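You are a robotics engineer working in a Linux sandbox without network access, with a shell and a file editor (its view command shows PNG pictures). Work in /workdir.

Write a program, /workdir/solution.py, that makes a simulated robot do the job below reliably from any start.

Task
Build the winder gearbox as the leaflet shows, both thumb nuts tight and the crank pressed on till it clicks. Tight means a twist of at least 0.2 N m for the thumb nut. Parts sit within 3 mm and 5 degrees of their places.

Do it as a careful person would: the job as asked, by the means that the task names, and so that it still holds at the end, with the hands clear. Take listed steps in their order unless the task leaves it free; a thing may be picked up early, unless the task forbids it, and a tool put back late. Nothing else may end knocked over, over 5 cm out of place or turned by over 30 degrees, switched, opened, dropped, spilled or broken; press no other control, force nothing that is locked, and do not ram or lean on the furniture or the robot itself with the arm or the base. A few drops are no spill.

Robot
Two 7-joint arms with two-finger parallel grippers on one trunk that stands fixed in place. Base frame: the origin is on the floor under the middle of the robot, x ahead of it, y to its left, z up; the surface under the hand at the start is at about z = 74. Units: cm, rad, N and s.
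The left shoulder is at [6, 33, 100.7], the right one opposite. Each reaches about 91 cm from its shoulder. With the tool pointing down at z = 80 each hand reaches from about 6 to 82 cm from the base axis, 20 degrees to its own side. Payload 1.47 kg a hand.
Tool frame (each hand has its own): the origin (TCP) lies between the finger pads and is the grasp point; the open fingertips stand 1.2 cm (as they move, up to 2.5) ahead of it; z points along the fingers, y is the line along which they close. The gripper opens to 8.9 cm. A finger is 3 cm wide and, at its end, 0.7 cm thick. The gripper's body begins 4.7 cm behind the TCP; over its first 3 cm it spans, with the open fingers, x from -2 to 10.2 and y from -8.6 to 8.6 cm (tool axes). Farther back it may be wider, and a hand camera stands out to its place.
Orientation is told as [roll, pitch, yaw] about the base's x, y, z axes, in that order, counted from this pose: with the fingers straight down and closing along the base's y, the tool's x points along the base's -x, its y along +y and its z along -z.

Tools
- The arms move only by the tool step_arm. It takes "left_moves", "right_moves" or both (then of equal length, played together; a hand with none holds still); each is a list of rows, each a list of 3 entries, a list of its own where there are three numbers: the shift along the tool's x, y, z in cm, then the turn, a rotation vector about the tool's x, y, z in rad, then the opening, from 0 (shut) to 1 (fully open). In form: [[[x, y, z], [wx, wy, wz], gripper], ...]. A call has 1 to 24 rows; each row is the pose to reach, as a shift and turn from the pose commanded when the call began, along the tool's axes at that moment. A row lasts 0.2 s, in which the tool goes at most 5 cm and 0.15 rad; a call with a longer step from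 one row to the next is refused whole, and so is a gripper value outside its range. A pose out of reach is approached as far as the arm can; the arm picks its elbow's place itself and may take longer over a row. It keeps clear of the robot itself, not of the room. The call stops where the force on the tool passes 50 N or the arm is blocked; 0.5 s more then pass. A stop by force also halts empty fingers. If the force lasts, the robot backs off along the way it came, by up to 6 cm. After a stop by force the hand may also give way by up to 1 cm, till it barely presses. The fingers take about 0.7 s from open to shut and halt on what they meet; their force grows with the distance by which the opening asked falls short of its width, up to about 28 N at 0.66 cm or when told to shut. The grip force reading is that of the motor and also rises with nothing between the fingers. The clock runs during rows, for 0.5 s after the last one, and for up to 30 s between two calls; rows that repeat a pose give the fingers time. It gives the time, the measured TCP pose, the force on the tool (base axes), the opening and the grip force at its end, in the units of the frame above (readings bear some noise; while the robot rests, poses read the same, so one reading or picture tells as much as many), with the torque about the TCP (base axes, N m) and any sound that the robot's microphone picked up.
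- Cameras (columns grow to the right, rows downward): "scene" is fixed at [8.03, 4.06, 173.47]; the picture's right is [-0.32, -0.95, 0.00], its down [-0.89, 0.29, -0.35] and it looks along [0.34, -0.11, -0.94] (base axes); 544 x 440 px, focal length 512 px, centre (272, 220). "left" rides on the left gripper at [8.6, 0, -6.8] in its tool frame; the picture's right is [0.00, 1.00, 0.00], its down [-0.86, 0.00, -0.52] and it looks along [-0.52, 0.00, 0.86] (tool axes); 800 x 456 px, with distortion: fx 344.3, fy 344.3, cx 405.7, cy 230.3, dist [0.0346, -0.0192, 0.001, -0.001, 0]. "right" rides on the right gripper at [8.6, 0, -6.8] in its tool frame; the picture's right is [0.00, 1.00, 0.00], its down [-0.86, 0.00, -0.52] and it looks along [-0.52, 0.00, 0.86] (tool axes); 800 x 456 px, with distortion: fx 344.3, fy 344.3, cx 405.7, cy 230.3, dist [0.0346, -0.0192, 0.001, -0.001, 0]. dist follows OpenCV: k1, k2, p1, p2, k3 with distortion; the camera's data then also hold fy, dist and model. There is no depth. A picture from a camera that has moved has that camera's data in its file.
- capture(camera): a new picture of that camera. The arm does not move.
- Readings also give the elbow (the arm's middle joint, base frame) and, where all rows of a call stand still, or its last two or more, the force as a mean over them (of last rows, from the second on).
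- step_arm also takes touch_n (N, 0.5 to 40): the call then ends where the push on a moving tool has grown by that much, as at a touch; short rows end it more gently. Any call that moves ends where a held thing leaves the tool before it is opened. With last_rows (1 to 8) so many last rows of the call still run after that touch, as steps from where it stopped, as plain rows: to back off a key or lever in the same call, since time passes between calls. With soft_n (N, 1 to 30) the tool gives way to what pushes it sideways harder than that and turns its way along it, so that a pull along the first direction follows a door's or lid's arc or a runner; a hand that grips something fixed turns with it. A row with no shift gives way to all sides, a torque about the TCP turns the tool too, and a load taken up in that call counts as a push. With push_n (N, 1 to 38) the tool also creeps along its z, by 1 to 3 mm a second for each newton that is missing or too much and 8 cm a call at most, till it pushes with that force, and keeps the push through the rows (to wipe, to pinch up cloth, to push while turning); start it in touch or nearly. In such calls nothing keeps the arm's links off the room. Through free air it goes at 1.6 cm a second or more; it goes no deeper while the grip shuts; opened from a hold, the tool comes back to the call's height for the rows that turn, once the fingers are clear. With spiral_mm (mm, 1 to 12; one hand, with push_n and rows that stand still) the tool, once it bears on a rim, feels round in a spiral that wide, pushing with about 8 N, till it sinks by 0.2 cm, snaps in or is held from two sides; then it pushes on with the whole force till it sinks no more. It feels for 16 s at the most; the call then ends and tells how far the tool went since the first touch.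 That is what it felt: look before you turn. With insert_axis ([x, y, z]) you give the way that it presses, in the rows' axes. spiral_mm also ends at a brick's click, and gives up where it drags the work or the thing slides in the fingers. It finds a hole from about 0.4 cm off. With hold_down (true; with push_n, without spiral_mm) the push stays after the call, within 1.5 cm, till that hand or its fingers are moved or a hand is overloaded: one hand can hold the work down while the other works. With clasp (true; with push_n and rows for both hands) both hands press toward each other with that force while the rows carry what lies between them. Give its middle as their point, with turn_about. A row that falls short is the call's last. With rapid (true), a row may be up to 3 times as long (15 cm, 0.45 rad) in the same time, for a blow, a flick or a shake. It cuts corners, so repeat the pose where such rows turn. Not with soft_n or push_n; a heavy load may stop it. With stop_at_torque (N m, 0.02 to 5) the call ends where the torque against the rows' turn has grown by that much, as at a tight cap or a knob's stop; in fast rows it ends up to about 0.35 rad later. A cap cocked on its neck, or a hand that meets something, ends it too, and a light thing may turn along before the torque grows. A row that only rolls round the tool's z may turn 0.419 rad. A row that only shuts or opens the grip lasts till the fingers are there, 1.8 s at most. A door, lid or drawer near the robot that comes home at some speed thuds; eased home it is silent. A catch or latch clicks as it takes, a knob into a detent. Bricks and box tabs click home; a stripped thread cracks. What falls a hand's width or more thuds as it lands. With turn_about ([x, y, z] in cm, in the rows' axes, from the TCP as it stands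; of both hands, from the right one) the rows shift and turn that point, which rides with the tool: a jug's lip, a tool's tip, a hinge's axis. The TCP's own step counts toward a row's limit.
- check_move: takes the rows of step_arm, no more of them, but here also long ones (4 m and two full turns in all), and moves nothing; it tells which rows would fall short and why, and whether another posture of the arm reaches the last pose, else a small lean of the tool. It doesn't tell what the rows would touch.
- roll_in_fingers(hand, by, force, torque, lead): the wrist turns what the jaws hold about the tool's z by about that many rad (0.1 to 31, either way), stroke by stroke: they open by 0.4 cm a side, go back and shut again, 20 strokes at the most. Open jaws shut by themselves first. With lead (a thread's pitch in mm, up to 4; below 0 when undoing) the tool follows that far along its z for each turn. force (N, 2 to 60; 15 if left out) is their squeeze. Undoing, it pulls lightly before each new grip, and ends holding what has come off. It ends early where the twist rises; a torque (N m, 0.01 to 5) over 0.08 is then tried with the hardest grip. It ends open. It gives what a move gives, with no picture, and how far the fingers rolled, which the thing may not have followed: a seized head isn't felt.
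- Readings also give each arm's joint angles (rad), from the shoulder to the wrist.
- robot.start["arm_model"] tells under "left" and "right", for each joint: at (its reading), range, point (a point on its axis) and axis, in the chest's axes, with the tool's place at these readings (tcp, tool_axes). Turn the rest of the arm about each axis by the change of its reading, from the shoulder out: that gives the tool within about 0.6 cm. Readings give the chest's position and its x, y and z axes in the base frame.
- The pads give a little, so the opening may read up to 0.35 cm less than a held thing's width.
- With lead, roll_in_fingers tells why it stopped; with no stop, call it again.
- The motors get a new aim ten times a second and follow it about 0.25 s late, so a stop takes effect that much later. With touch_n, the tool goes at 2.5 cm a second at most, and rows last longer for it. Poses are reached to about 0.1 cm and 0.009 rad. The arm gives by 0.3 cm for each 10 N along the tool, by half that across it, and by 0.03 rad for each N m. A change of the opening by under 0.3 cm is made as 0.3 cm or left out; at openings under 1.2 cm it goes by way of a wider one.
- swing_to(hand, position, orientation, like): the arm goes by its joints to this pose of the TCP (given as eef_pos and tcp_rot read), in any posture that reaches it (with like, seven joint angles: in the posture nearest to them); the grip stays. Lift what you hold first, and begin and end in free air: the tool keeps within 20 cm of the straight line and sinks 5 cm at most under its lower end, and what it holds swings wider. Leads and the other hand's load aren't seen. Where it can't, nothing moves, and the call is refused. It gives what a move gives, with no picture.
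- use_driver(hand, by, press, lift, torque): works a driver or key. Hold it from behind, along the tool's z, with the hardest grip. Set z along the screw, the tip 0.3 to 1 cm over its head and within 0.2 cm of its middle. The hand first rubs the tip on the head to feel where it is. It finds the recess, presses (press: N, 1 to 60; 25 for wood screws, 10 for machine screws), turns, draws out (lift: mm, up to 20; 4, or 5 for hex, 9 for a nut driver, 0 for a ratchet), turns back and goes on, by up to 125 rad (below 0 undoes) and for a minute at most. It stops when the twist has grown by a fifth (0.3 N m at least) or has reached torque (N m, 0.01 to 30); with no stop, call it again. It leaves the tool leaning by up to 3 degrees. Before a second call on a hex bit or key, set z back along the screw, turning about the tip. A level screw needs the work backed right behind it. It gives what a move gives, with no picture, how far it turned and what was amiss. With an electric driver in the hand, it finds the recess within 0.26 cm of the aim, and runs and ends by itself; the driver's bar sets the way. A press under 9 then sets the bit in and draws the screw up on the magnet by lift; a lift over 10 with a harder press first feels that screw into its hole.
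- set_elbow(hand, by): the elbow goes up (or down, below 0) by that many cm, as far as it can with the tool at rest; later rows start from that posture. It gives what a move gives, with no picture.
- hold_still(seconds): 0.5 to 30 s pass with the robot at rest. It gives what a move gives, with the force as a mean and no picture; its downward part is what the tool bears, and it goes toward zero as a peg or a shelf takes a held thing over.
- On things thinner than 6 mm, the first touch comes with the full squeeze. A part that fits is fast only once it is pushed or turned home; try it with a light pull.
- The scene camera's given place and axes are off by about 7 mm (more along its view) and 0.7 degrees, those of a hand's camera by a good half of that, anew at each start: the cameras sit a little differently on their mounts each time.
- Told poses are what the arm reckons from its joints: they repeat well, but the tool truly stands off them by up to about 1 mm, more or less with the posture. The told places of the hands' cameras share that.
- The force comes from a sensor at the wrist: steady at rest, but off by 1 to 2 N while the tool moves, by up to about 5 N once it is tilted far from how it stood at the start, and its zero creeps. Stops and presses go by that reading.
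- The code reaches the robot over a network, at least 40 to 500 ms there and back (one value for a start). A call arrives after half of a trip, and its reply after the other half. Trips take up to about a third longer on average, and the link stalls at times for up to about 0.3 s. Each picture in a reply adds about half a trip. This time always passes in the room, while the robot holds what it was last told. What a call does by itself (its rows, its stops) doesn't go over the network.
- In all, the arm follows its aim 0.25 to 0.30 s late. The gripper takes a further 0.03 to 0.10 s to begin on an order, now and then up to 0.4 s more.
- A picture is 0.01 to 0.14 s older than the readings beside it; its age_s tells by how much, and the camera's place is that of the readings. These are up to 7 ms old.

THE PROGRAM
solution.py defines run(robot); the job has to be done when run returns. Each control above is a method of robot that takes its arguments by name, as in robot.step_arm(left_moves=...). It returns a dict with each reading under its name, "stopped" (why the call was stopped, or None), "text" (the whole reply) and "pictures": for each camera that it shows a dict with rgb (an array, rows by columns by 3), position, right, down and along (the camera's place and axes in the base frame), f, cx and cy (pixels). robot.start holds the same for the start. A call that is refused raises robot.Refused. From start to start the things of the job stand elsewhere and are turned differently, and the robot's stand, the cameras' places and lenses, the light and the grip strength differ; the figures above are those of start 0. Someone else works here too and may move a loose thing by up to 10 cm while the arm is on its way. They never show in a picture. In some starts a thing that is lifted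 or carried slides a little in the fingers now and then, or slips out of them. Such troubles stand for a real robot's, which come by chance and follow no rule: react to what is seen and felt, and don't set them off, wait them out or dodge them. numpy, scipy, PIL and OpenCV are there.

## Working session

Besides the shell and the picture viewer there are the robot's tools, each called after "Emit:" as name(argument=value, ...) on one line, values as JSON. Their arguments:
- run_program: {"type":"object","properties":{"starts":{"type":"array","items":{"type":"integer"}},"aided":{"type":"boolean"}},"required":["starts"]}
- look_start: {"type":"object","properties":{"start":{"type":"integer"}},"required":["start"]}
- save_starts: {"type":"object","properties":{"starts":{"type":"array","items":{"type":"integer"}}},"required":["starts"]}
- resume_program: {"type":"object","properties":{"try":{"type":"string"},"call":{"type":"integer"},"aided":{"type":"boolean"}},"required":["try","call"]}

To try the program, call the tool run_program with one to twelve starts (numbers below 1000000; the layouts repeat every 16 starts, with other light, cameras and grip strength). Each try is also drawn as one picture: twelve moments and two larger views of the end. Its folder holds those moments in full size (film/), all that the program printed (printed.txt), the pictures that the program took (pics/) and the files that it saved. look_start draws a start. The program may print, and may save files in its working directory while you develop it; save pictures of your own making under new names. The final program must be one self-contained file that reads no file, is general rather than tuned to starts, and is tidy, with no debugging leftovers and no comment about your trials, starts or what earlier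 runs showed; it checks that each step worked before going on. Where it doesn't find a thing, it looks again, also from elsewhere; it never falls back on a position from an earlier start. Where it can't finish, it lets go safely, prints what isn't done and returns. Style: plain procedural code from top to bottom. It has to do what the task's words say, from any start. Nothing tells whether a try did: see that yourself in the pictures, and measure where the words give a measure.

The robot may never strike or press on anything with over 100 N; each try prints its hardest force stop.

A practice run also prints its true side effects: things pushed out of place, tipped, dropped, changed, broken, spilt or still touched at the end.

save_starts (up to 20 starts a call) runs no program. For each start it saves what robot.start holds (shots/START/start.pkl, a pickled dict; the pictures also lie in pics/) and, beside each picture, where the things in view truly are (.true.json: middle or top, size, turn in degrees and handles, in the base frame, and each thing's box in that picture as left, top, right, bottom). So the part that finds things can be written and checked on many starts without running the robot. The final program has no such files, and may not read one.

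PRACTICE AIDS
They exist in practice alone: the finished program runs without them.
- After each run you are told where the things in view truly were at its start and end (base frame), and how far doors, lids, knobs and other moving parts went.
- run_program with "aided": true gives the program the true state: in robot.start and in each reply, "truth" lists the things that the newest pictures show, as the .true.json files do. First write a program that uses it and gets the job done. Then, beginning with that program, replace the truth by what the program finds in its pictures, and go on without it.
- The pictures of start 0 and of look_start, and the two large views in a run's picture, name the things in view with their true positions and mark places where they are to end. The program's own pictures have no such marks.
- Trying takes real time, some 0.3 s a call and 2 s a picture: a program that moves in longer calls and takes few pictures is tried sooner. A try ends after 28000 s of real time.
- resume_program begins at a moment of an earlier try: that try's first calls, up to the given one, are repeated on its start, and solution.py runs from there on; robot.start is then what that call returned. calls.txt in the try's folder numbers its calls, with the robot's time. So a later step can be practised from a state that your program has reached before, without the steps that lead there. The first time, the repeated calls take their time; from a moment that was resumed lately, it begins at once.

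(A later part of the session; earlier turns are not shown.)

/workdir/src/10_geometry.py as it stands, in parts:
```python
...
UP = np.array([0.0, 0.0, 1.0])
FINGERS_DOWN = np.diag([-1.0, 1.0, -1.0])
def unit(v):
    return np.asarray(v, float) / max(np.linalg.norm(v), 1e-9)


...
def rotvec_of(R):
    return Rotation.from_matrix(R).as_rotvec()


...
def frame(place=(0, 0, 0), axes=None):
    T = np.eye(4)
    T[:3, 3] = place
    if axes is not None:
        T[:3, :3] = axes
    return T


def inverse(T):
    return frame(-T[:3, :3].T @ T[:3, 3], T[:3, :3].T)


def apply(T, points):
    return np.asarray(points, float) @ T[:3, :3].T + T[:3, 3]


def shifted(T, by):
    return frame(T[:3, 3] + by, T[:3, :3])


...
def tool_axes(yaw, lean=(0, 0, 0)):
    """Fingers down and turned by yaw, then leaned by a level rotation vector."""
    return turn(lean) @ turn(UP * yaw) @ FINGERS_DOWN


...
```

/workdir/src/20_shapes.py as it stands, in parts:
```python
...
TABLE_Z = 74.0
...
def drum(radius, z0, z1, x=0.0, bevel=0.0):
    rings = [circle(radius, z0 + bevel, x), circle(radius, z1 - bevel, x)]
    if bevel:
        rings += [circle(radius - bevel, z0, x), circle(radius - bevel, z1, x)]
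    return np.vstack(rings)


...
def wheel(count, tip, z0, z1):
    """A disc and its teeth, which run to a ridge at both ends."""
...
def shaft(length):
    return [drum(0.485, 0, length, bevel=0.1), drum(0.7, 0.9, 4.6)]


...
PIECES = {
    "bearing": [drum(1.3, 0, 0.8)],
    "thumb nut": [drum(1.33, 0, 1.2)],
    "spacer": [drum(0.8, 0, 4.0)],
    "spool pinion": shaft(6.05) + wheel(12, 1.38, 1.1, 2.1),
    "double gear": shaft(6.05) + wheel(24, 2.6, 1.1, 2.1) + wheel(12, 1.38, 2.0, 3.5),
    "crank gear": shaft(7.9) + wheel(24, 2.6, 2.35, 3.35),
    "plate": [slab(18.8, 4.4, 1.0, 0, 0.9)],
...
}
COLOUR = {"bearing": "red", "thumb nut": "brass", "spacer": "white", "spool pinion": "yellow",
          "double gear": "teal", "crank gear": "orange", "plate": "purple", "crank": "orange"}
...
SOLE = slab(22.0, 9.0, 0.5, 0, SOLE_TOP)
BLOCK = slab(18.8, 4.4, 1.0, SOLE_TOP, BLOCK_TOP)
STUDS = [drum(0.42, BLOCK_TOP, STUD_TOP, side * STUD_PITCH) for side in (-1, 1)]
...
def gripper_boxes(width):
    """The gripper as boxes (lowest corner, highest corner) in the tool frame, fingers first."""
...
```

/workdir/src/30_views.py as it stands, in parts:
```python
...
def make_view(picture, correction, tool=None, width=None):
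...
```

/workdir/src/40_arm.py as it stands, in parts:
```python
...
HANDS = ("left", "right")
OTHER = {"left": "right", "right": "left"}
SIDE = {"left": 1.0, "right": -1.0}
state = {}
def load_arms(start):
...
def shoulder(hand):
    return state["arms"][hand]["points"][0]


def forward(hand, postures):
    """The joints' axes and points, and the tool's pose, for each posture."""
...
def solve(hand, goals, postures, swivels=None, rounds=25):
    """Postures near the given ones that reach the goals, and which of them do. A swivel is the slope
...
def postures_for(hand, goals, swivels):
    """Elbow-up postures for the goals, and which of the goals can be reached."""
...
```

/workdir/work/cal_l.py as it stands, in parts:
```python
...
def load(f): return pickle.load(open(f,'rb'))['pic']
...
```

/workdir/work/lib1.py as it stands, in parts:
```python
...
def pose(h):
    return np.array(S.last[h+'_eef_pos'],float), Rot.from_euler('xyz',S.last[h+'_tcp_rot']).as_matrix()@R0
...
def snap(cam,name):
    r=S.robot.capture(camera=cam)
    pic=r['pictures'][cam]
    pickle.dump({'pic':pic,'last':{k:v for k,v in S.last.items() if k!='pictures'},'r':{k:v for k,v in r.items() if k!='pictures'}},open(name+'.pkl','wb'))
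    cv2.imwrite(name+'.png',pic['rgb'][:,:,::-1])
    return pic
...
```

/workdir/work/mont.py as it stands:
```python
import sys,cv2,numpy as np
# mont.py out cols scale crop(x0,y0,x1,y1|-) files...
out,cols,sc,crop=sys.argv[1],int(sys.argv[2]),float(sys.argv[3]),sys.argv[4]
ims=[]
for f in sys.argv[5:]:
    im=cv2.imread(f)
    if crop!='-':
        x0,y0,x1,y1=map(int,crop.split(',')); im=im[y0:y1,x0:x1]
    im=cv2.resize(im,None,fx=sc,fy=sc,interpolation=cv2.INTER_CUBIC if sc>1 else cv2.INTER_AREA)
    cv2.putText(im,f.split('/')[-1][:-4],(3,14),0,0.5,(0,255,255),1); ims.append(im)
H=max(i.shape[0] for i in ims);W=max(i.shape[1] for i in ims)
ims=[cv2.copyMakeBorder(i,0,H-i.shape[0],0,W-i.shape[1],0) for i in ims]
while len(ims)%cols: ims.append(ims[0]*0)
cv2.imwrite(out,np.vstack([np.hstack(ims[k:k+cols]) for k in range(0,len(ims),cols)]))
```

```bash
cd /workdir && python3 - <<'E'
import pickle
d=pickle.load(open('runs/007_start0/pre0.pkl','rb')); print(list(d['r'].keys()), list(d['pic'].keys()))
E
cat > src/45_room.py <<'E'
# ---------------------------------------------------------------------------------------------
# The room as a map of heights, and what of the robot would touch it
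# ---------------------------------------------------------------------------------------------

MAP_CORNER, MAP_CELL, MAP_SIZE = np.array([5.0, -75.0]), 0.25, (440, 560)
MAP_X, MAP_Y = np.meshgrid(*[MAP_CORNER[k] + MAP_CELL * np.arange(MAP_SIZE[k]) for k in (0, 1)], indexing="ij")


def cells(points):
    index = np.round((points[..., :2] - MAP_CORNER) / MAP_CELL).astype(int)
    return np.clip(index[..., 0], 0, MAP_SIZE[0] - 1), np.clip(index[..., 1], 0, MAP_SIZE[1] - 1)


def footprint(points):
    hull = cv2.convexHull(np.round((points[:, :2] - MAP_CORNER) / MAP_CELL * 16)[:, ::-1].astype(np.int32))
    return cv2.fillConvexPoly(np.zeros(MAP_SIZE, np.uint8), hull, 1, cv2.LINE_8, 4)


def widened(image, by):
    size = 2 * int(round(by / MAP_CELL)) + 1
    return cv2.dilate(image, cv2.getStructuringElement(cv2.MORPH_ELLIPSE if by < 2.5 else cv2.MORPH_RECT, (size, size)))


def room_without(*left_out, clutter=True):
    """The heights of all that stands on the table, but for the parts given."""
    heights = np.maximum(state["tall"], state["clutter"] * clutter).astype(np.float32)
    shapes = [(part["pose"], BULK[part["kind"]]) for part in state["parts"]
              if part["pose"] is not None and not any(part is p for p in left_out)]
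    if "base" in state:
        shapes.append((state["base"], [SOLE, BLOCK] + STUDS))
    for T, pieces in shapes:
        for piece in pieces:
            points = apply(T, piece)
            heights = np.maximum(heights, footprint(points) * np.float32(points[:, 2].max()))
    return {0: heights}


def heights_at(room, points, margin):
    if margin not in room:
        room[margin] = widened(room[0], margin)
    return room[margin][cells(points)]


def gripper_points(width):
    """Points on the gripper's skin in the tool frame."""
    points = []
    for number, (low, high) in enumerate(gripper_boxes(width)):
        counts = np.ceil((high - low) / (0.75 if number in (0, 5) else 1.7)).astype(int) + 1
        grid = np.stack(np.meshgrid(*[np.linspace(*span) for span in zip(low, high, counts)]), -1).reshape(-1, 3)
        points.append(grid[(np.isclose(grid, low) | np.isclose(grid, high)).any(1)])
    return np.vstack(points)


def tools_clear(room, tools, points, margin, gap=0.12):
    """Which tool poses keep these points of the tool frame off the table, the wall and all things."""
    placed = points @ tools[:, :3, :3].transpose(0, 2, 1) + tools[:, None, :3, 3]
    floor = np.maximum(heights_at(room, placed, margin) + margin, TABLE_Z + gap)
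    return ((placed[..., 2] > floor) & (placed[..., 1] > state["wall"] + 1.0 + margin)).all(1)


def arm_balls(hand, postures):
    """Balls that hold the arm from its elbow to its flange, and their radii."""
    axes, points, tools = forward(hand, postures)
    elbow, wrist, flange = points[:, 3], points[:, 5], points[:, 6]
    out, forearm = SIDE[hand] * axes[:, 3], -SIDE[hand] * axes[:, 4]
    balls = [elbow, elbow + 9 * out, wrist - 26 * forearm + 6 * out, wrist - 18 * forearm, wrist - 9 * forearm,
             wrist, wrist + 6.5 * SIDE[hand] * axes[:, 5], flange - 7 * tools[:, :3, 2], flange]
    return np.stack(balls, 1), np.array([6.5, 5.5, 5.5, 5.5, 5.5, 5.0, 4.8, 5.0, 4.5]), tools


def arms_clear(room, hand, postures, margin=1.5):
    """Which postures keep the arm off the room and off the other arm."""
    balls, radii, _ = arm_balls(hand, postures)
    floor = np.maximum(heights_at(room, balls, 5.0), TABLE_Z)
    others, other_radii, _ = arm_balls(OTHER[hand], joints(OTHER[hand]))
    apart = np.linalg.norm(balls[:, :, None] - others[0], axis=3) - other_radii
    return (np.minimum(np.minimum(balls[..., 2] - floor, balls[..., 1] - state["wall"]), apart.min(2))
            > radii + margin).all(1)
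E
cat > src/50_moves.py <<'E'
# ---------------------------------------------------------------------------------------------
# Moving
# ---------------------------------------------------------------------------------------------

OPEN = 8.9
SWIVELS = {"left": (0.0, 0.2, -0.2, 0.4, -0.4), "right": (-0.1, -0.25, -0.4, -0.55, 0.1, 0.3)}
PARKED = {"left": frame((33, 40, 104), tool_axes(-np.pi / 2)), "right": frame((33, -33, 104), tool_axes(np.pi / 2))}


class Trouble(Exception):
    """A step did not work; another attempt may."""


def call(control, **arguments):
    try:
        state["now"] = getattr(state["robot"], control)(**arguments)
    except state["robot"].Refused as refusal:
        raise Trouble(f"{control} was refused: {refusal}")
    return state["now"]["stopped"]


def reading(hand, name):
    return np.array(state["now"][f"{hand}_{name}"], float)


def tool(hand):
    return frame(reading(hand, "eef_pos"), Rotation.from_euler("xyz", reading(hand, "tcp_rot")).as_matrix() @ FINGERS_DOWN)


def joints(hand):
    return reading(hand, "joint angles")


def opening(hand):
    return float(reading(hand, "grip_width"))


def backed(T, by):
    return shifted(T, -by * T[:3, 2])


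def play(hand, steps, **guards):
    """One row for each step, given as a shift and a turn in the tool's axes."""
    grip = float(np.clip((state["asked"][hand] + 0.05) / 8.95, 0, 1)) if state["asked"][hand] else 0.0
    rows = [[[float(v) for v in shift], [float(v) for v in twist], grip] for shift, twist in steps]
    return call("step_arm", **{hand + "_moves": rows}, **guards)


def rest(hand, rows=1, **guards):
    return play(hand, [(np.zeros(3), np.zeros(3))] * rows, **guards)


def set_fingers(hand, width):
    state["asked"][hand] = width
    rest(hand)


def glide(hand, goal, pace=3.0, **guards):
    """Goes straight to a pose, by at most pace cm a row. Returns why it stopped, if it did."""
    way = inverse(tool(hand)) @ goal
    shift, twist = way[:3, 3], rotvec_of(way[:3, :3])
    count = int(np.clip(np.ceil(max(np.linalg.norm(shift) / pace, np.linalg.norm(twist) / 0.1)), 1, 24))
    return play(hand, [(shift * k / count, twist * k / count) for k in range(1, count + 1)], **guards)


def settle(hand, goal, point=(0, 0, 0), tolerance=0.025):
    """Goes to a pose in free air and corrects till this point of the tool frame is where it should be."""
    for attempt in range(6):
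        miss = apply(goal, point) - apply(tool(hand), point)
        if attempt and np.hypot(miss[0], miss[1]) < tolerance and abs(miss[2]) < 3 * tolerance:
            break
        if glide(hand, shifted(tool(hand), 0.8 * miss) if attempt else goal):
            raise Trouble("the hand was stopped on its way")


def pick_postures(room, hand, goals):
    """For each goal a posture that keeps the arm clear, and which goals have one."""
    goals = np.reshape(goals, (-1, 4, 4))
    postures, found = np.zeros((len(goals), 7)), np.zeros(len(goals), bool)
    wanted = np.linalg.norm(goals[:, :3, 3] - 17 * goals[:, :3, 2] - shoulder(hand), axis=1) < 78
    for margin, swivel in [(m, s) for m in (3.0, 1.2) for s in SWIVELS[hand]]:
        todo = np.flatnonzero(wanted & ~found)
        if len(todo):
            postures[todo], reached = postures_for(hand, goals[todo], swivel)
            found[todo] = reached & arms_clear(room, hand, postures[todo], margin)
    return postures, found


def way_clear(room, hand, start, end, points):
    postures = np.linspace(start, end, 30)
    tools = forward(hand, postures)[2]
    away = np.linalg.norm(tools[:, None, :3, 3] - tools[[0, -1], :3, 3], axis=2).min(1) > 4
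    return (arms_clear(room, hand, postures[1:], 0.8).all() and tools_clear(room, tools[1:], points, 0.25).all()
            and tools_clear(room, tools[away], points, 1.5, 1.5).all())


def travel(hand, goal, posture=None, load=None):
    """Swings the hand to a pose, by way of higher poses where the direct way is not clear.
    load: points of what it holds, in the tool frame."""
    room = room_without()
    points = gripper_points(opening(hand)) if load is None else np.vstack([gripper_points(opening(hand)), load])
    if posture is None:
        postures, found = pick_postures(room, hand, goal)
        if not found[0]:
            raise Trouble(f"the {hand} hand cannot reach its goal")
        posture = postures[0]
    ends, start = (tool(hand), goal), joints(hand)
    stops = [(T, q) for T, q in zip(ends, (start, posture))]
    routes = [[1]]
    if not way_clear(room, hand, start, posture, points):
        for rise in (4, 9, 16):
            raised = [shifted(T, rise * UP + 0.4 * rise * unit((shoulder(hand) - T[:3, 3]) * [1, 1, 0])) for T in ends]
            stops += zip(raised, solve(hand, raised, [start, posture])[0])
            routes += [[len(stops) - 2, 1], [len(stops) - 1, 1], [len(stops) - 2, len(stops) - 1, 1]]
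        for q in (start, posture):
            middle = np.r_[-SIDE[hand] * -SIDE[hand] * 0.45, -0.1, 0, 1.9, 0, 1.35, q[6]]
            stops.append((forward(hand, middle)[2][0], middle))
        last = len(stops) - 1
        routes += [a + b + c + [1] for a in ([], [2], [4]) for c in ([], [3], [5]) for b in ([last], [last - 1], [last - 1, last])]
    for route in routes:
        if all(way_clear(room, hand, stops[a][1], stops[b][1], points) for a, b in zip([0] + route, route)):
            for number in route:
                T = goal if number == 1 else forward(hand, stops[number][1])[2][0]
                angles = Rotation.from_matrix(T[:3, :3] @ FINGERS_DOWN).as_euler("xyz")
                stopped = call("swing_to", hand=hand, position=T[:3, 3].tolist(), orientation=angles.tolist(),
                               like=stops[number][1].tolist())
                if stopped:
                    raise Trouble(stopped)
            return
    raise Trouble(f"the {hand} hand has no clear way")


def park(hand):
    if np.linalg.norm(tool(hand)[:3, 3] - PARKED[hand][:3, 3]) > 3:
        travel(hand, PARKED[hand])


def look(hand):
    call("capture", camera=hand)
    return make_view(state["now"]["pictures"][hand], state["correction"][hand], tool(hand), opening(hand))
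E
python3 - <<'E'
import re
s=open('/workdir/src/20_shapes.py').read()
s=s.replace('drum(0.7, 0.9, 4.6)','drum(0.7, 0.9, 4.55)').replace('wheel(12, 1.38, 1.1, 2.1)','wheel(12, 1.38, 1.2, 2.2)').replace('wheel(24, 2.6, 1.1, 2.1) + wheel(12, 1.38, 2.0, 3.5)','wheel(24, 2.6, 1.2, 2.2) + wheel(12, 1.38, 2.1, 3.6)').replace('wheel(24, 2.6, 2.35, 3.35)','wheel(24, 2.6, 2.45, 3.45)')
s=s.replace('''COLOUR = {''','''# The same with smooth wheels.
BULK = dict(PIECES, **{"spool pinion": shaft(6.05) + [drum(1.33, 1.2, 2.2)],
                       "double gear": shaft(6.05) + [drum(2.55, 1.2, 2.2), drum(1.33, 2.2, 3.6)],
                       "crank gear": shaft(7.9) + [drum(2.55, 2.45, 3.45)]})
COLOUR = {''')
open('/workdir/src/20_shapes.py','w').write(s)
s=open('/workdir/src/50_moves.py').read()
s=s.replace("np.r_[-SIDE[hand] * -SIDE[hand] * 0.45,","np.r_[0.45,")
open('/workdir/src/50_moves.py','w').write(s)
E
cat > work/e2.py <<'E'
import pickle
SURVEY = {"right": [(48, -33, np.pi / 2), (33, -12, -0.1), (35, -15, -np.pi / 2), (58, -15, -np.pi / 2)],
          "left": [(48, 30, -np.pi / 2), (33, 12, 0.1), (35, 8, np.pi / 2), (58, 8, np.pi / 2)]}
def run(robot):
    state.update(robot=robot, now=robot.start, wall=-50.0, parts=[], tall=np.zeros(MAP_SIZE,np.float32), clutter=np.zeros(MAP_SIZE,np.float32),
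                 asked={h: OPEN for h in HANDS}, correction={h: np.eye(4) for h in HANDS})
    load_arms(robot.start)
    out=[]
    def snap(h):
        look(h); out.append((h,state["now"]["pictures"][h],tool(h),opening(h)))
    park("left")
    for h in ("right","left"):
        for x,y,yaw in SURVEY[h]:
            travel(h,frame((x,y,104),tool_axes(yaw))); snap(h)
        park(h)
    pickle.dump(out,open('survey.pkl','wb'))
E
cat > work/fake.py <<'E'
# kinematic stand-in for the robot: only swing_to
exec(open('/workdir/work/dev.py').read())
class Fake:
    class Refused(Exception): pass
    def __init__(s,n):
        s.start=pickle.load(open(f'/workdir/shots/{n}/start.pkl','rb')); s.now=dict(s.start); s.log=[]
    def swing_to(s,hand,position,orientation,like):
        s.now=dict(s.now); s.now[hand+'_eef_pos']=position; s.now[hand+'_tcp_rot']=orientation; s.now[hand+'_joint angles']=like; s.log.append((hand,np.round(position,1),np.round(like,2))); return s.now
    def capture(s,camera): return s.now
E
cat > /tmp/t.py <<'E'
exec(open('/workdir/work/fake.py').read()); exec(open('/workdir/work/e2.py').read().replace("pickle.dump","# "))
for n in range(16):
    f=Fake(n); t=time.time()
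    try: run(f)
    except Trouble as e: print(e)
    print(n,len(f.log),round(time.time()-t,1))
for l in f.log: print(*l)
E
python3 /tmp/t.py
```

```text
['stopped', 'text', 'taken'] ['position', 'right', 'down', 'along', 'f', 'cx', 'cy', 'fy', 'dist', 'model', 'age_s', 'rgb']
0 11 0.2
the right hand has no clear way
1 1 0.0
2 11 0.1
the right hand has no clear way
3 1 0.0
the right hand has no clear way
4 1 0.0
5 11 0.2
6 11 0.1
the right hand has no clear way
7 1 0.0
the right hand has no clear way
8 1 0.0
the right hand has no clear way
9 1 0.0
the right hand has no clear way
10 1 0.0
11 11 0.2
the right hand has no clear way
12 1 0.0
13 11 0.2
the right hand has no clear way
14 1 0.0
15 11 0.2
left [ 33.  40. 104.] [-0.25 -0.7  -0.    2.43 -0.    1.41  1.32]
right [ 48. -33. 104.] [-0.52 -0.23  0.46  2.04  0.1   1.3   1.48]
right [ 33. -12. 104.] [ 0.02 -0.55  0.5   2.27  0.26  1.37 -2.63]
right [ 35. -15. 104.] [-0.08 -0.55  0.5   2.27  0.26  1.37 -1.27]
right [ 58. -15. 104.] [ 0.66  0.27 -0.39  1.52  0.1   1.38 -1.31]
right [ 33. -33. 104.] [-0.21 -0.74  0.15  2.45  0.1   1.43  1.46]
left [ 48.  30. 104.] [ 0.07 -0.2  -0.    2.04 -0.    1.3   1.64]
left [ 33.  12. 104.] [ 0.66 -0.47 -0.    2.28 -0.    1.33 -2.38]
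left [ 35.   8. 104.] [ 0.71 -0.32 -0.    2.16 -0.    1.31 -0.86]
left [ 58.   8. 104.] [ 0.45  0.35 -0.    1.37 -0.    1.41 -1.12]
left [ 33.  40. 104.] [-0.25 -0.7  -0.    2.43 -0.    1.41  1.32]
```

```bash
cd /workdir && python3 - <<'E'
s=open('/workdir/src/45_room.py').read()
a=s.index('def arms_clear')
s=s[:a]+'''def arm_clearance(room, hand, postures):
    """How far each posture keeps the arm from the room and from the other arm."""
    balls, radii = arm_balls(hand, postures)
    floor = np.maximum(heights_at(room, balls, 5.0), TABLE_Z)
    others, other_radii = arm_balls(OTHER[hand], joints(OTHER[hand]))
    apart = (np.linalg.norm(balls[:, :, None] - others[0], axis=3) - other_radii).min(2)
    return (np.minimum(np.minimum(balls[..., 2] - floor, balls[..., 1] - state["wall"]), apart) - radii).min(1)
'''
s=s.replace("5.0, 4.5]), tools","5.0, 4.5])")
open('/workdir/src/45_room.py','w').write(s)
s=open('/workdir/src/50_moves.py').read()
s=s.replace("reached & arms_clear(room, hand, postures[todo], margin)","reached & (arm_clearance(room, hand, postures[todo]) > margin)")
a=s.index('def way_clear'); b=s.index('def park')
s=s[:a]+'''def way_clear(room, hand, start, end, points):
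    postures = np.linspace(start, end, 30)
    tools = forward(hand, postures)[2]
    clearance = arm_clearance(room, hand, postures)
    away = np.linalg.norm(tools[:, None, :3, 3] - tools[[0, -1], :3, 3], axis=2).min(1)
    return (clearance[1:].min() > min(1.0, clearance[0] - 0.05) and tools_clear(room, tools[away > 0.7], points, 0.25).all()
            and tools_clear(room, tools[away > 4], points, 1.5, 1.5).all())


def plan_route(room, hand, start, end, points):
    """The postures to swing through: the end alone, or one or two higher ones before it."""
    if way_clear(room, hand, start, end, points):
        return [end]
    seeds = np.repeat(np.linspace(start, end, 3), 3, 0)
    axes, _, tools = forward(hand, seeds)
    goals = [shifted(T, rise * (UP + 0.4 * unit(([40, 10 * SIDE[hand], 0] - T[:3, 3]) * [1, 1, 0])))
             for T, rise in zip(tools, (4, 10, 18) * 3)]
    stops = [start, end] + [np.array([0.45, 0.15, 0, 1.55, 0, 1.45, q[6]]) for q in (start, end)]
    for swivels in (axes[:, 3, 2], axes[:, 3, 2] + 0.3 * SIDE[hand]):
        postures, reached = solve(hand, goals, seeds, swivels)
        stops += list(postures[reached])
    between = range(2, len(stops))
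    routes = [(0, a, 1) for a in between] + [(0, a, b, 1) for a in between for b in between if a != b]
    legs = {}
    for route in sorted(routes, key=lambda r: (np.linalg.norm(np.diff([stops[k] for k in r], axis=0), axis=1) + 0.7).sum()):
        for a, b in zip(route, route[1:]):
            if (a, b) not in legs:
                legs[a, b] = way_clear(room, hand, stops[a], stops[b], points)
            if not legs[a, b]:
                break
        else:
            return [stops[k] for k in route[1:]]
    raise Trouble(f"the {hand} hand has no clear way")


def travel(hand, goal, posture=None, load=np.zeros((0, 3))):
    """Swings the hand to a pose. load: points of what it holds, in the tool frame."""
    room = room_without()
    if posture is None:
        postures, found = pick_postures(room, hand, goal)
        if not found[0]:
            raise Trouble(f"the {hand} hand cannot reach its goal")
        posture = postures[0]
    route = plan_route(room, hand, joints(hand), posture, np.vstack([gripper_points(opening(hand)), load]))
    for posture, T in zip(route, list(forward(hand, route)[2][:-1]) + [goal]):
        angles = Rotation.from_matrix(T[:3, :3] @ FINGERS_DOWN).as_euler("xyz")
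        stopped = call("swing_to", hand=hand, position=T[:3, 3].tolist(), orientation=angles.tolist(), like=posture.tolist())
        if stopped:
            raise Trouble(stopped)


'''+s[b:]
s=s.replace('''    call("capture", camera=hand)
    return make_view(state["now"]["pictures"][hand],''','''    picture = state["robot"].capture(camera=hand)["pictures"][hand]
    return make_view(picture,''')
open('/workdir/src/50_moves.py','w').write(s)
s=open('/workdir/work/e2.py').read()
s=s.replace('look(h); out.append((h,state["now"]["pictures"][h],','out.append((h,robot.capture(camera=h)["pictures"][h],')
open('/workdir/work/e2.py','w').write(s)
E
python3 /tmp/t.py | head -16 | tr '\n' ';'; cat src/*.py work/e2.py > solution.py
```

```text
0 11 0.1;1 11 0.1;2 11 0.1;3 11 0.1;4 11 0.1;5 11 0.1;6 11 0.1;7 11 0.1;8 11 0.1;9 11 0.1;10 11 0.1;11 11 0.1;12 11 0.1;13 11 0.1;14 11 0.1;15 11 0.1;
```

Emit:
run_program(starts=[16,18,20,21,22,26,27,29])

```text
start 16: the program ran to its end; ended at 42 s after 19 calls; force stops 0; side effects: none; picture: runs/009_start16/film.png
truly, at the start (base frame, cm): crank gear middle [67.8, 23.0, 77.9], turned 9.0 degrees; double gear middle [48.2, 28.7, 77.0], turned 162.0 degrees; spool pinion middle [47.5, 18.3, 77.3], turned -5.0 degrees; ball bearing middle [32.3, -27.7, 74.4], turned 153.0 degrees; ball bearing middle [38.7, -14.9, 74.4], turned 76.0 degrees; ball bearing middle [32.0, -36.5, 74.4], turned 152.0 degrees; ball bearing middle [45.0, -31.0, 74.4], turned 55.0 degrees; ball bearing middle [52.0, -26.3, 74.4], turned -136.0 degrees; ball bearing middle [57.6, -9.4, 74.4], turned -50.0 degrees; bearing plate middle [37.5, 12.0, 74.4], turned -92.0 degrees; spacer tube middle [37.5, -6.1, 76.0], turned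 173.0 degrees; spacer tube middle [57.5, 12.8, 76.0], turned 134.0 degrees; thumb nut middle [28.1, -6.1, 74.6], turned -164.0 degrees; thumb nut middle [47.9, -43.2, 74.6], turned -137.0 degrees; crank middle [32.7, 27.9, 74.9], turned -94.0 degrees; gear holder middle [47.3, 16.4, 74.7], turned -87.0 degrees
truly, at the end (base frame, cm): crank gear middle [67.8, 23.0, 77.9], turned 9.0 degrees; double gear middle [48.2, 28.7, 77.0], turned 162.0 degrees; spool pinion middle [47.5, 18.3, 77.3], turned -5.0 degrees; ball bearing middle [32.3, -27.7, 74.4], turned 153.0 degrees; ball bearing middle [38.7, -14.9, 74.4], turned 76.0 degrees; ball bearing middle [32.0, -36.5, 74.4], turned 152.0 degrees; ball bearing middle [45.0, -31.0, 74.4], turned 55.0 degrees; ball bearing middle [52.0, -26.3, 74.4], turned -136.0 degrees; ball bearing middle [57.6, -9.4, 74.4], turned -50.0 degrees; bearing plate middle [37.5, 12.0, 74.4], turned -92.0 degrees; spacer tube middle [37.5, -6.1, 76.0], turned 173.0 degrees; spacer tube middle [57.5, 12.8, 76.0], turned 134.0 degrees; thumb nut middle [28.1, -6.1, 74.6], turned -164.0 degrees; thumb nut middle [47.9, -43.2, 74.6], turned -137.0 degrees; crank middle [32.7, 27.9, 74.9], turned -94.0 degrees; brown mailer right inner wall middle [39.5, 44.8, 74.1], turned to 0.0 degrees (shut 90.0, open 0.0)
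truly, parts that move: brown mailer right inner wall turns from 90 (shut) to 0 (open) degrees: 0 at the start, 0 to 0 on the way, 0 at the end

start 18: the program crashed; ended at 5 s after 1 calls; force stops 0; side effects: none; picture: runs/009_start18/film.png
truly, at the start (base frame, cm): crank gear middle [67.2, -0.9, 77.9], turned 98.0 degrees; double gear middle [39.1, -11.6, 77.0], turned -70.0 degrees; spool pinion middle [77.5, 14.6, 77.0], turned 176.0 degrees; ball bearing middle [71.8, -43.0, 74.4], turned 95.0 degrees; ball bearing middle [59.4, -53.5, 74.4], turned -38.0 degrees; ball bearing middle [56.8, -43.1, 74.4], turned 177.0 degrees; ball bearing middle [48.0, -54.1, 74.4], turned 16.0 degrees; ball bearing middle [46.7, -42.0, 74.4], turned -45.0 degrees; ball bearing middle [66.7, -23.2, 74.4], turned -157.0 degrees; bearing plate middle [48.7, 3.5, 74.4], turned -90.0 degrees; spacer tube middle [67.8, -17.2, 76.0], turned -149.0 degrees; spacer tube middle [69.3, 14.0, 76.0], turned -86.0 degrees; thumb nut middle [38.2, -22.5, 74.6], turned 168.0 degrees; thumb nut middle [55.4, -35.6, 74.6], turned -93.0 degrees; crank middle [40.8, -2.2, 74.9], turned 53.0 degrees; gear holder middle [59.2, 7.9, 74.7], turned -90.0 degrees
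truly, at the end (base frame, cm): crank gear middle [67.2, -0.9, 77.9], turned 98.0 degrees; double gear middle [39.1, -11.6, 77.0], turned -70.0 degrees; spool pinion middle [77.5, 14.6, 77.0], turned 176.0 degrees; ball bearing middle [71.8, -43.0, 74.4], turned 95.0 degrees; ball bearing middle [59.4, -53.5, 74.4], turned -38.0 degrees; ball bearing middle [56.8, -43.1, 74.4], turned 177.0 degrees; ball bearing middle [48.0, -54.1, 74.4], turned 16.0 degrees; ball bearing middle [46.7, -42.0, 74.4], turned -45.0 degrees; ball bearing middle [66.7, -23.2, 74.4], turned -157.0 degrees; bearing plate middle [48.7, 3.5, 74.4], turned -90.0 degrees; spacer tube middle [67.8, -17.2, 76.0], turned -149.0 degrees; spacer tube middle [69.3, 14.0, 76.0], turned -86.0 degrees; thumb nut middle [38.2, -22.5, 74.6], turned 168.0 degrees; thumb nut middle [55.4, -35.6, 74.6], turned -93.0 degrees; crank middle [40.8, -2.2, 74.9], turned 53.0 degrees; brown mailer right outer wall middle [49.5, 41.3, 74.1], turned to 0.0 degrees (shut 90.0, open 0.0)
truly, parts that move: brown mailer right outer wall turns from 90 (shut) to 0 (open) degrees: 0 at the start, 0 to 0 on the way, 0 at the end
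Traceback (most recent call last):
  File "solution.py", line 707, in run
    travel(h,frame((x,y,104),tool_axes(yaw))); snap(h)
    ~~~~~~^^^^^^^^^^^^^^^^^^^^^^^^^^^^^^^^^^^
  File "solution.py", line 678, in travel
    route = plan_route(room, hand, joints(hand), posture, np.vstack([gripper_points(opening(hand)), load]))
  File "solution.py", line 667, in plan_route
    raise Trouble(f"the {hand} hand has no clear way")
<run_path>.Trouble: the right hand has no clear way

start 20: the program ran to its end; ended at 42 s after 19 calls; force stops 0; side effects: none; picture: runs/009_start20/film.png
truly, at the start (base frame, cm): crank gear middle [62.0, 14.7, 76.1], turned 140.0 degrees; double gear middle [73.6, 12.2, 77.0], turned -76.0 degrees; spool pinion middle [66.9, 7.3, 77.0], turned 89.0 degrees; ball bearing middle [65.5, -13.0, 74.4], turned 169.0 degrees; ball bearing middle [34.4, -27.8, 74.4], turned -41.0 degrees; ball bearing middle [36.6, -12.7, 74.4], turned 129.0 degrees; ball bearing middle [58.6, -41.0, 74.4], turned 175.0 degrees; ball bearing middle [61.9, -33.0, 74.4], turned -70.0 degrees; ball bearing middle [41.4, -31.7, 74.4], turned -123.0 degrees; bearing plate middle [36.5, 6.7, 74.4], turned -100.0 degrees; spacer tube middle [45.2, -12.1, 76.0], turned 37.0 degrees; spacer tube middle [61.6, -22.0, 76.0], turned -55.0 degrees; thumb nut middle [38.6, -49.8, 74.6], turned -175.0 degrees; thumb nut middle [49.8, -37.0, 74.6], turned 139.0 degrees; crank middle [68.5, -1.7, 74.9], turned -79.0 degrees; gear holder middle [49.9, 9.3, 74.7], turned -84.0 degrees
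truly, at the end (base frame, cm): crank gear middle [62.0, 14.7, 76.1], turned 140.0 degrees; double gear middle [73.6, 12.2, 77.0], turned -76.0 degrees; spool pinion middle [66.9, 7.3, 77.0], turned 89.0 degrees; ball bearing middle [65.5, -13.0, 74.4], turned 169.0 degrees; ball bearing middle [34.4, -27.8, 74.4], turned -41.0 degrees; ball bearing middle [36.6, -12.7, 74.4], turned 129.0 degrees; ball bearing middle [58.6, -41.0, 74.4], turned 175.0 degrees; ball bearing middle [61.9, -33.0, 74.4], turned -70.0 degrees; ball bearing middle [41.4, -31.7, 74.4], turned -123.0 degrees; bearing plate middle [36.5, 6.7, 74.4], turned -100.0 degrees; spacer tube middle [45.2, -12.1, 76.0], turned 37.0 degrees; spacer tube middle [61.6, -22.0, 76.0], turned -55.0 degrees; thumb nut middle [38.6, -49.8, 74.6], turned -175.0 degrees; thumb nut middle [49.8, -37.0, 74.6], turned 139.0 degrees; crank middle [68.5, -1.7, 74.9], turned -79.0 degrees; brown mailer right outer wall middle [44.5, 41.3, 74.1], turned to 0.0 degrees (shut 90.0, open 0.0)
truly, parts that move: brown mailer right front ear turns from 90 (shut) to 0 (open) degrees: -0 at the start, -0 to -0 on the way, -0 at the end; brown mailer right outer wall turns from 90 (shut) to 0 (open) degrees: 0 at the start, 0 to 0 on the way, 0 at the end

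start 21: the program ran to its end; ended at 40 s after 19 calls; force stops 0; side effects: none; picture: runs/009_start21/film.png
truly, at the start (base frame, cm): crank gear middle [34.6, 20.6, 77.9], turned -79.0 degrees; double gear middle [58.7, 6.6, 76.8], turned -150.0 degrees; spool pinion middle [35.9, 12.4, 77.0], turned 145.0 degrees; ball bearing middle [62.1, -25.2, 74.4], turned 37.0 degrees; ball bearing middle [51.8, -37.5, 74.4], turned 50.0 degrees; ball bearing middle [49.7, -24.2, 74.4], turned 71.0 degrees; ball bearing middle [41.3, -24.4, 74.4], turned 99.0 degrees; ball bearing middle [37.0, -16.6, 74.4], turned -90.0 degrees; ball bearing middle [44.8, -33.3, 74.4], turned -71.0 degrees; bearing plate middle [32.3, -4.2, 74.4], turned -119.0 degrees; spacer tube middle [55.0, 35.9, 76.0], turned -6.0 degrees; spacer tube middle [56.8, 31.6, 76.0], turned 164.0 degrees; thumb nut middle [62.2, -18.1, 74.6], turned -109.0 degrees; thumb nut middle [41.2, -39.6, 74.6], turned -153.0 degrees; crank middle [49.3, 11.5, 75.2], turned 17.0 degrees; gear holder middle [51.9, 16.9, 74.7], turned -75.0 degrees
truly, at the end (base frame, cm): crank gear middle [34.6, 20.6, 77.9], turned -79.0 degrees; double gear middle [58.7, 6.6, 76.8], turned -150.0 degrees; spool pinion middle [35.9, 12.4, 77.0], turned 145.0 degrees; ball bearing middle [62.1, -25.2, 74.4], turned 37.0 degrees; ball bearing middle [51.8, -37.5, 74.4], turned 50.0 degrees; ball bearing middle [49.7, -24.2, 74.4], turned 71.0 degrees; ball bearing middle [41.3, -24.4, 74.4], turned 99.0 degrees; ball bearing middle [37.0, -16.6, 74.4], turned -90.0 degrees; ball bearing middle [44.8, -33.3, 74.4], turned -71.0 degrees; bearing plate middle [32.3, -4.2, 74.4], turned -119.0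 degrees; spacer tube middle [55.0, 35.9, 76.0], turned -6.0 degrees; spacer tube middle [56.8, 31.6, 76.0], turned 164.0 degrees; thumb nut middle [62.2, -18.1, 74.6], turned -109.0 degrees; thumb nut middle [41.2, -39.6, 74.6], turned -153.0 degrees; crank middle [49.3, 11.5, 75.2], turned 17.0 degrees; brown mailer right inner wall middle [39.5, 44.8, 74.1], turned to 0.0 degrees (shut 90.0, open 0.0)
truly, parts that move: brown mailer right inner wall turns from 90 (shut) to 0 (open) degrees: 0 at the start, 0 to 0 on the way, 0 at the end

start 22: the program ran to its end; ended at 43 s after 19 calls; force stops 0; side effects: none; picture: runs/009_start22/film.png
truly, at the start (base frame, cm): crank gear middle [66.5, 11.5, 78.2], turned -142.0 degrees; double gear middle [54.3, 21.6, 77.0], turned -13.0 degrees; spool pinion middle [88.9, 18.0, 77.0], turned -157.0 degrees; ball bearing middle [64.9, -34.5, 74.4], turned -46.0 degrees; ball bearing middle [58.1, -36.4, 74.4], turned 11.0 degrees; ball bearing middle [76.7, -39.7, 74.4], turned -104.0 degrees; ball bearing middle [58.1, 2.2, 74.4], turned -178.0 degrees; ball bearing middle [79.8, -5.3, 74.4], turned 157.0 degrees; ball bearing middle [79.8, -24.0, 74.4], turned 28.0 degrees; bearing plate middle [51.8, -13.1, 74.4], turned 125.0 degrees; spacer tube middle [52.3, 1.4, 76.0], turned -48.0 degrees; spacer tube middle [66.7, 30.9, 76.0], turned -179.0 degrees; thumb nut middle [61.8, -26.7, 74.6], turned -167.0 degrees; thumb nut middle [79.4, -15.9, 74.6], turned -9.0 degrees; crank middle [54.8, 12.1, 74.9], turned 147.0 degrees; gear holder middle [70.0, 16.3, 74.7], turned -98.0 degrees
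truly, at the end (base frame, cm): crank gear middle [66.5, 11.5, 78.2], turned -142.0 degrees; double gear middle [54.3, 21.6, 77.0], turned -13.0 degrees; spool pinion middle [88.9, 18.0, 77.0], turned -157.0 degrees; ball bearing middle [64.9, -34.5, 74.4], turned -46.0 degrees; ball bearing middle [58.1, -36.4, 74.4], turned 11.0 degrees; ball bearing middle [76.7, -39.7, 74.4], turned -104.0 degrees; ball bearing middle [58.1, 2.2, 74.4], turned -178.0 degrees; ball bearing middle [79.8, -5.3, 74.4], turned 157.0 degrees; ball bearing middle [79.8, -24.0, 74.4], turned 28.0 degrees; bearing plate middle [51.8, -13.1, 74.4], turned 125.0 degrees; spacer tube middle [52.3, 1.4, 76.0], turned -48.0 degrees; spacer tube middle [66.7, 30.9, 76.0], turned -179.0 degrees; thumb nut middle [61.8, -26.7, 74.6], turned -167.0 degrees; thumb nut middle [79.4, -15.9, 74.6], turned -9.0 degrees; crank middle [54.8, 12.1, 74.9], turned 147.0 degrees; brown mailer right front ear middle [50.6, 51.8, 74.1], turned to -0.0 degrees (shut 90.0, open 0.0)
truly, parts that move: brown mailer right front ear turns from 90 (shut) to 0 (open) degrees: -0 at the start, -0 to -0 on the way, -0 at the end

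start 26: the program ran to its end; ended at 48 s after 19 calls; force stops 0; side effects: none; picture: runs/009_start26/film.png
truly, at the start (base frame, cm): crank gear middle [38.9, -10.6, 77.9], turned 113.0 degrees; double gear middle [72.7, 20.0, 77.0], turned 35.0 degrees; spool pinion middle [64.7, 32.6, 77.0], turned -71.0 degrees; ball bearing middle [74.8, -34.0, 74.4], turned 9.0 degrees; ball bearing middle [38.7, -33.2, 74.4], turned 154.0 degrees; ball bearing middle [68.0, -34.1, 74.4], turned -160.0 degrees; ball bearing middle [61.7, 2.7, 74.4], turned 162.0 degrees; ball bearing middle [58.8, -39.2, 74.4], turned -123.0 degrees; ball bearing middle [57.7, -26.3, 74.4], turned 141.0 degrees; bearing plate middle [38.8, 24.1, 74.4], turned -46.0 degrees; spacer tube middle [66.4, 20.8, 76.0], turned 49.0 degrees; spacer tube middle [34.3, 0.3, 76.0], turned 153.0 degrees; thumb nut middle [63.1, -9.8, 74.6], turned 150.0 degrees; thumb nut middle [47.1, -22.9, 74.6], turned 64.0 degrees; crank middle [53.7, 22.6, 75.2], turned -108.0 degrees; gearbox base middle [53.5, -7.0, 77.8], turned -90.0 degrees
truly, at the end (base frame, cm): crank gear middle [38.9, -10.6, 77.9], turned 113.0 degrees; double gear middle [72.7, 20.0, 77.0], turned 35.0 degrees; spool pinion middle [64.7, 32.6, 77.0], turned -71.0 degrees; ball bearing middle [74.8, -34.0, 74.4], turned 9.0 degrees; ball bearing middle [38.7, -33.2, 74.4], turned 154.0 degrees; ball bearing middle [68.0, -34.1, 74.4], turned -160.0 degrees; ball bearing middle [61.7, 2.7, 74.4], turned 162.0 degrees; ball bearing middle [58.8, -39.2, 74.4], turned -123.0 degrees; ball bearing middle [57.7, -26.3, 74.4], turned 141.0 degrees; bearing plate middle [38.8, 24.1, 74.4], turned -46.0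 degrees; spacer tube middle [66.4, 20.8, 76.0], turned 49.0 degrees; spacer tube middle [34.3, 0.3, 76.0], turned 153.0 degrees; thumb nut middle [63.1, -9.8, 74.6], turned 150.0 degrees; thumb nut middle [47.1, -22.9, 74.6], turned 64.0 degrees; crank middle [53.7, 22.6, 75.2], turned -108.0 degrees; brown mailer right front ear middle [35.6, 51.8, 74.1], turned to -0.0 degrees (shut 90.0, open 0.0)
truly, parts that move: brown mailer right front ear turns from 90 (shut) to 0 (open) degrees: -0 at the start, -0 to -0 on the way, -0 at the end

start 27: the program ran to its end; ended at 38 s after 19 calls; force stops 0; side effects: none; picture: runs/009_start27/film.png
truly, at the start (base frame, cm): crank gear middle [86.3, 21.2, 77.9], turned -180.0 degrees; double gear middle [57.5, 20.2, 77.3], turned 135.0 degrees; spool pinion middle [70.5, 20.3, 75.1], turned 111.0 degrees; ball bearing middle [64.3, -31.4, 74.4], turned 95.0 degrees; ball bearing middle [42.8, -14.1, 74.4], turned -52.0 degrees; ball bearing middle [71.6, -15.1, 74.4], turned -161.0 degrees; ball bearing middle [47.4, -26.4, 74.4], turned -86.0 degrees; ball bearing middle [66.5, -41.9, 74.4], turned -177.0 degrees; ball bearing middle [69.7, -28.2, 74.4], turned -107.0 degrees; bearing plate middle [49.5, -3.3, 74.4], turned 86.0 degrees; spacer tube middle [72.7, 25.4, 76.0], turned -54.0 degrees; spacer tube middle [71.2, 5.0, 76.0], turned -115.0 degrees; thumb nut middle [66.2, -22.2, 74.6], turned -72.0 degrees; thumb nut middle [54.1, -30.0, 74.6], turned 22.0 degrees; crank middle [48.6, 30.0, 74.9], turned 132.0 degrees; gear holder middle [60.4, 18.7, 74.7], turned -103.0 degrees
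truly, at the end (base frame, cm): crank gear middle [86.3, 21.2, 77.9], turned -180.0 degrees; double gear middle [57.5, 20.2, 77.3], turned 135.0 degrees; spool pinion middle [70.5, 20.3, 75.1], turned 111.0 degrees; ball bearing middle [64.3, -31.4, 74.4], turned 95.0 degrees; ball bearing middle [42.8, -14.1, 74.4], turned -52.0 degrees; ball bearing middle [71.6, -15.1, 74.4], turned -161.0 degrees; ball bearing middle [47.4, -26.4, 74.4], turned -86.0 degrees; ball bearing middle [66.5, -41.9, 74.4], turned -177.0 degrees; ball bearing middle [69.7, -28.2, 74.4], turned -107.0 degrees; bearing plate middle [49.5, -3.3, 74.4], turned 86.0 degrees; spacer tube middle [72.7, 25.4, 76.0], turned -54.0 degrees; spacer tube middle [71.2, 5.0, 76.0], turned -115.0 degrees; thumb nut middle [66.2, -22.2, 74.6], turned -72.0 degrees; thumb nut middle [54.1, -30.0, 74.6], turned 22.0 degrees; crank middle [48.6, 30.0, 74.9], turned 132.0 degrees; brown mailer right front ear middle [45.6, 51.8, 74.1], turned to -0.0 degrees (shut 90.0, open 0.0)
truly, parts that move: brown mailer right front ear turns from 90 (shut) to 0 (open) degrees: -0 at the start, -0 to -0 on the way, -0 at the end

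start 29: the program crashed; ended at 5 s after 1 calls; force stops 0; side effects: none; picture: runs/009_start29/film.png
truly, at the start (base frame, cm): crank gear middle [36.6, -9.0, 77.9], turned -35.0 degrees; double gear middle [73.1, 13.5, 77.0], turned -24.0 degrees; spool pinion middle [41.8, 23.6, 75.1], turned -144.0 degrees; ball bearing middle [55.1, -30.0, 74.4], turned 56.0 degrees; ball bearing middle [63.8, -34.0, 74.4], turned -172.0 degrees; ball bearing middle [50.4, -41.3, 74.4], turned -119.0 degrees; ball bearing middle [45.8, -34.3, 74.4], turned 44.0 degrees; ball bearing middle [44.3, -7.9, 74.4], turned -111.0 degrees; ball bearing middle [73.6, -42.3, 74.4], turned 71.0 degrees; bearing plate middle [37.9, 15.8, 74.4], turned -90.0 degrees; spacer tube middle [39.5, 0.4, 76.0], turned -155.0 degrees; spacer tube middle [43.4, 16.4, 76.0], turned -130.0 degrees; thumb nut middle [41.6, -18.7, 74.6], turned -150.0 degrees; thumb nut middle [33.5, -24.0, 74.6], turned -91.0 degrees; crank middle [70.0, 26.6, 74.9], turned 139.0 degrees; gearbox base middle [53.5, -12.0, 77.8], turned -90.0 degrees
truly, at the end (base frame, cm): crank gear middle [36.6, -9.0, 77.9], turned -35.0 degrees; double gear middle [73.1, 13.5, 77.0], turned -24.0 degrees; spool pinion middle [41.8, 23.6, 75.1], turned -144.0 degrees; ball bearing middle [55.1, -30.0, 74.4], turned 56.0 degrees; ball bearing middle [63.8, -34.0, 74.4], turned -172.0 degrees; ball bearing middle [50.4, -41.3, 74.4], turned -119.0 degrees; ball bearing middle [45.8, -34.3, 74.4], turned 44.0 degrees; ball bearing middle [44.3, -7.9, 74.4], turned -111.0 degrees; ball bearing middle [73.6, -42.3, 74.4], turned 71.0 degrees; bearing plate middle [37.9, 15.8, 74.4], turned -90.0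 degrees; spacer tube middle [39.5, 0.4, 76.0], turned -155.0 degrees; spacer tube middle [43.4, 16.4, 76.0], turned -130.0 degrees; thumb nut middle [41.6, -18.7, 74.6], turned -150.0 degrees; thumb nut middle [33.5, -24.0, 74.6], turned -91.0 degrees; crank middle [70.0, 26.6, 74.9], turned 139.0 degrees; brown mailer right inner wall middle [44.5, 39.8, 74.1], turned to 0.0 degrees (shut 90.0, open 0.0)
truly, parts that move: brown mailer right inner wall turns from 90 (shut) to 0 (open) degrees: 0 at the start, 0 to 0 on the way, 0 at the end
Traceback (most recent call last):
  File "solution.py", line 707, in run
    travel(h,frame((x,y,104),tool_axes(yaw))); snap(h)
    ~~~~~~^^^^^^^^^^^^^^^^^^^^^^^^^^^^^^^^^^^
  File "solution.py", line 678, in travel
    route = plan_route(room, hand, joints(hand), posture, np.vstack([gripper_points(opening(hand)), load]))
  File "solution.py", line 667, in plan_route
    raise Trouble(f"the {hand} hand has no clear way")
<run_path>.Trouble: the right hand has no clear way
```

```bash
cd /workdir && cat runs/009_start18/pics/000_right.json | tr -d ' \n' | cut -c1-200; echo; cat runs/009_start29/pics/000_right.json | tr -d ' \n' | cut -c1-200; echo; ls runs/009_start16/pics | tr '\n' ' '; python3 work/mont.py work/m.png 2 1 - $(ls runs/009_start21/pics/0*_{right,left}.png | grep -v 000_ | sort)
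```

```text
{"position":[35.05,-46.81,106.88],"right":[0.0,1.0,-0.0007],"down":[0.8558,0.0004,0.5173],"along":[0.5173,-0.0006,-0.8558],"f":344.3,"cx":405.7,"cy":230.3,"fy":344.3,"dist":[0.0346,-0.0192,0.001,-0.00

{"position":[37.19,-45.07,110.27],"right":[-0.0023,1.0,0.0003],"down":[0.8554,0.0018,0.518],"along":[0.5179,0.0015,-0.8554],"f":344.3,"cx":405.7,"cy":230.3,"fy":344.3,"dist":[0.0346,-0.0192,0.001,-0.0

000_left.json 000_left.png 000_right.json 000_right.png 000_scene.json 000_scene.png 004_right.json 004_right.png 007_right.json 007_right.png 009_right.json 009_right.png 012_right.json 012_right.png 016_left.json 016_left.png 019_left.json 019_left.png 021_left.json 021_left.png 024_left.json 024_left.png 
```

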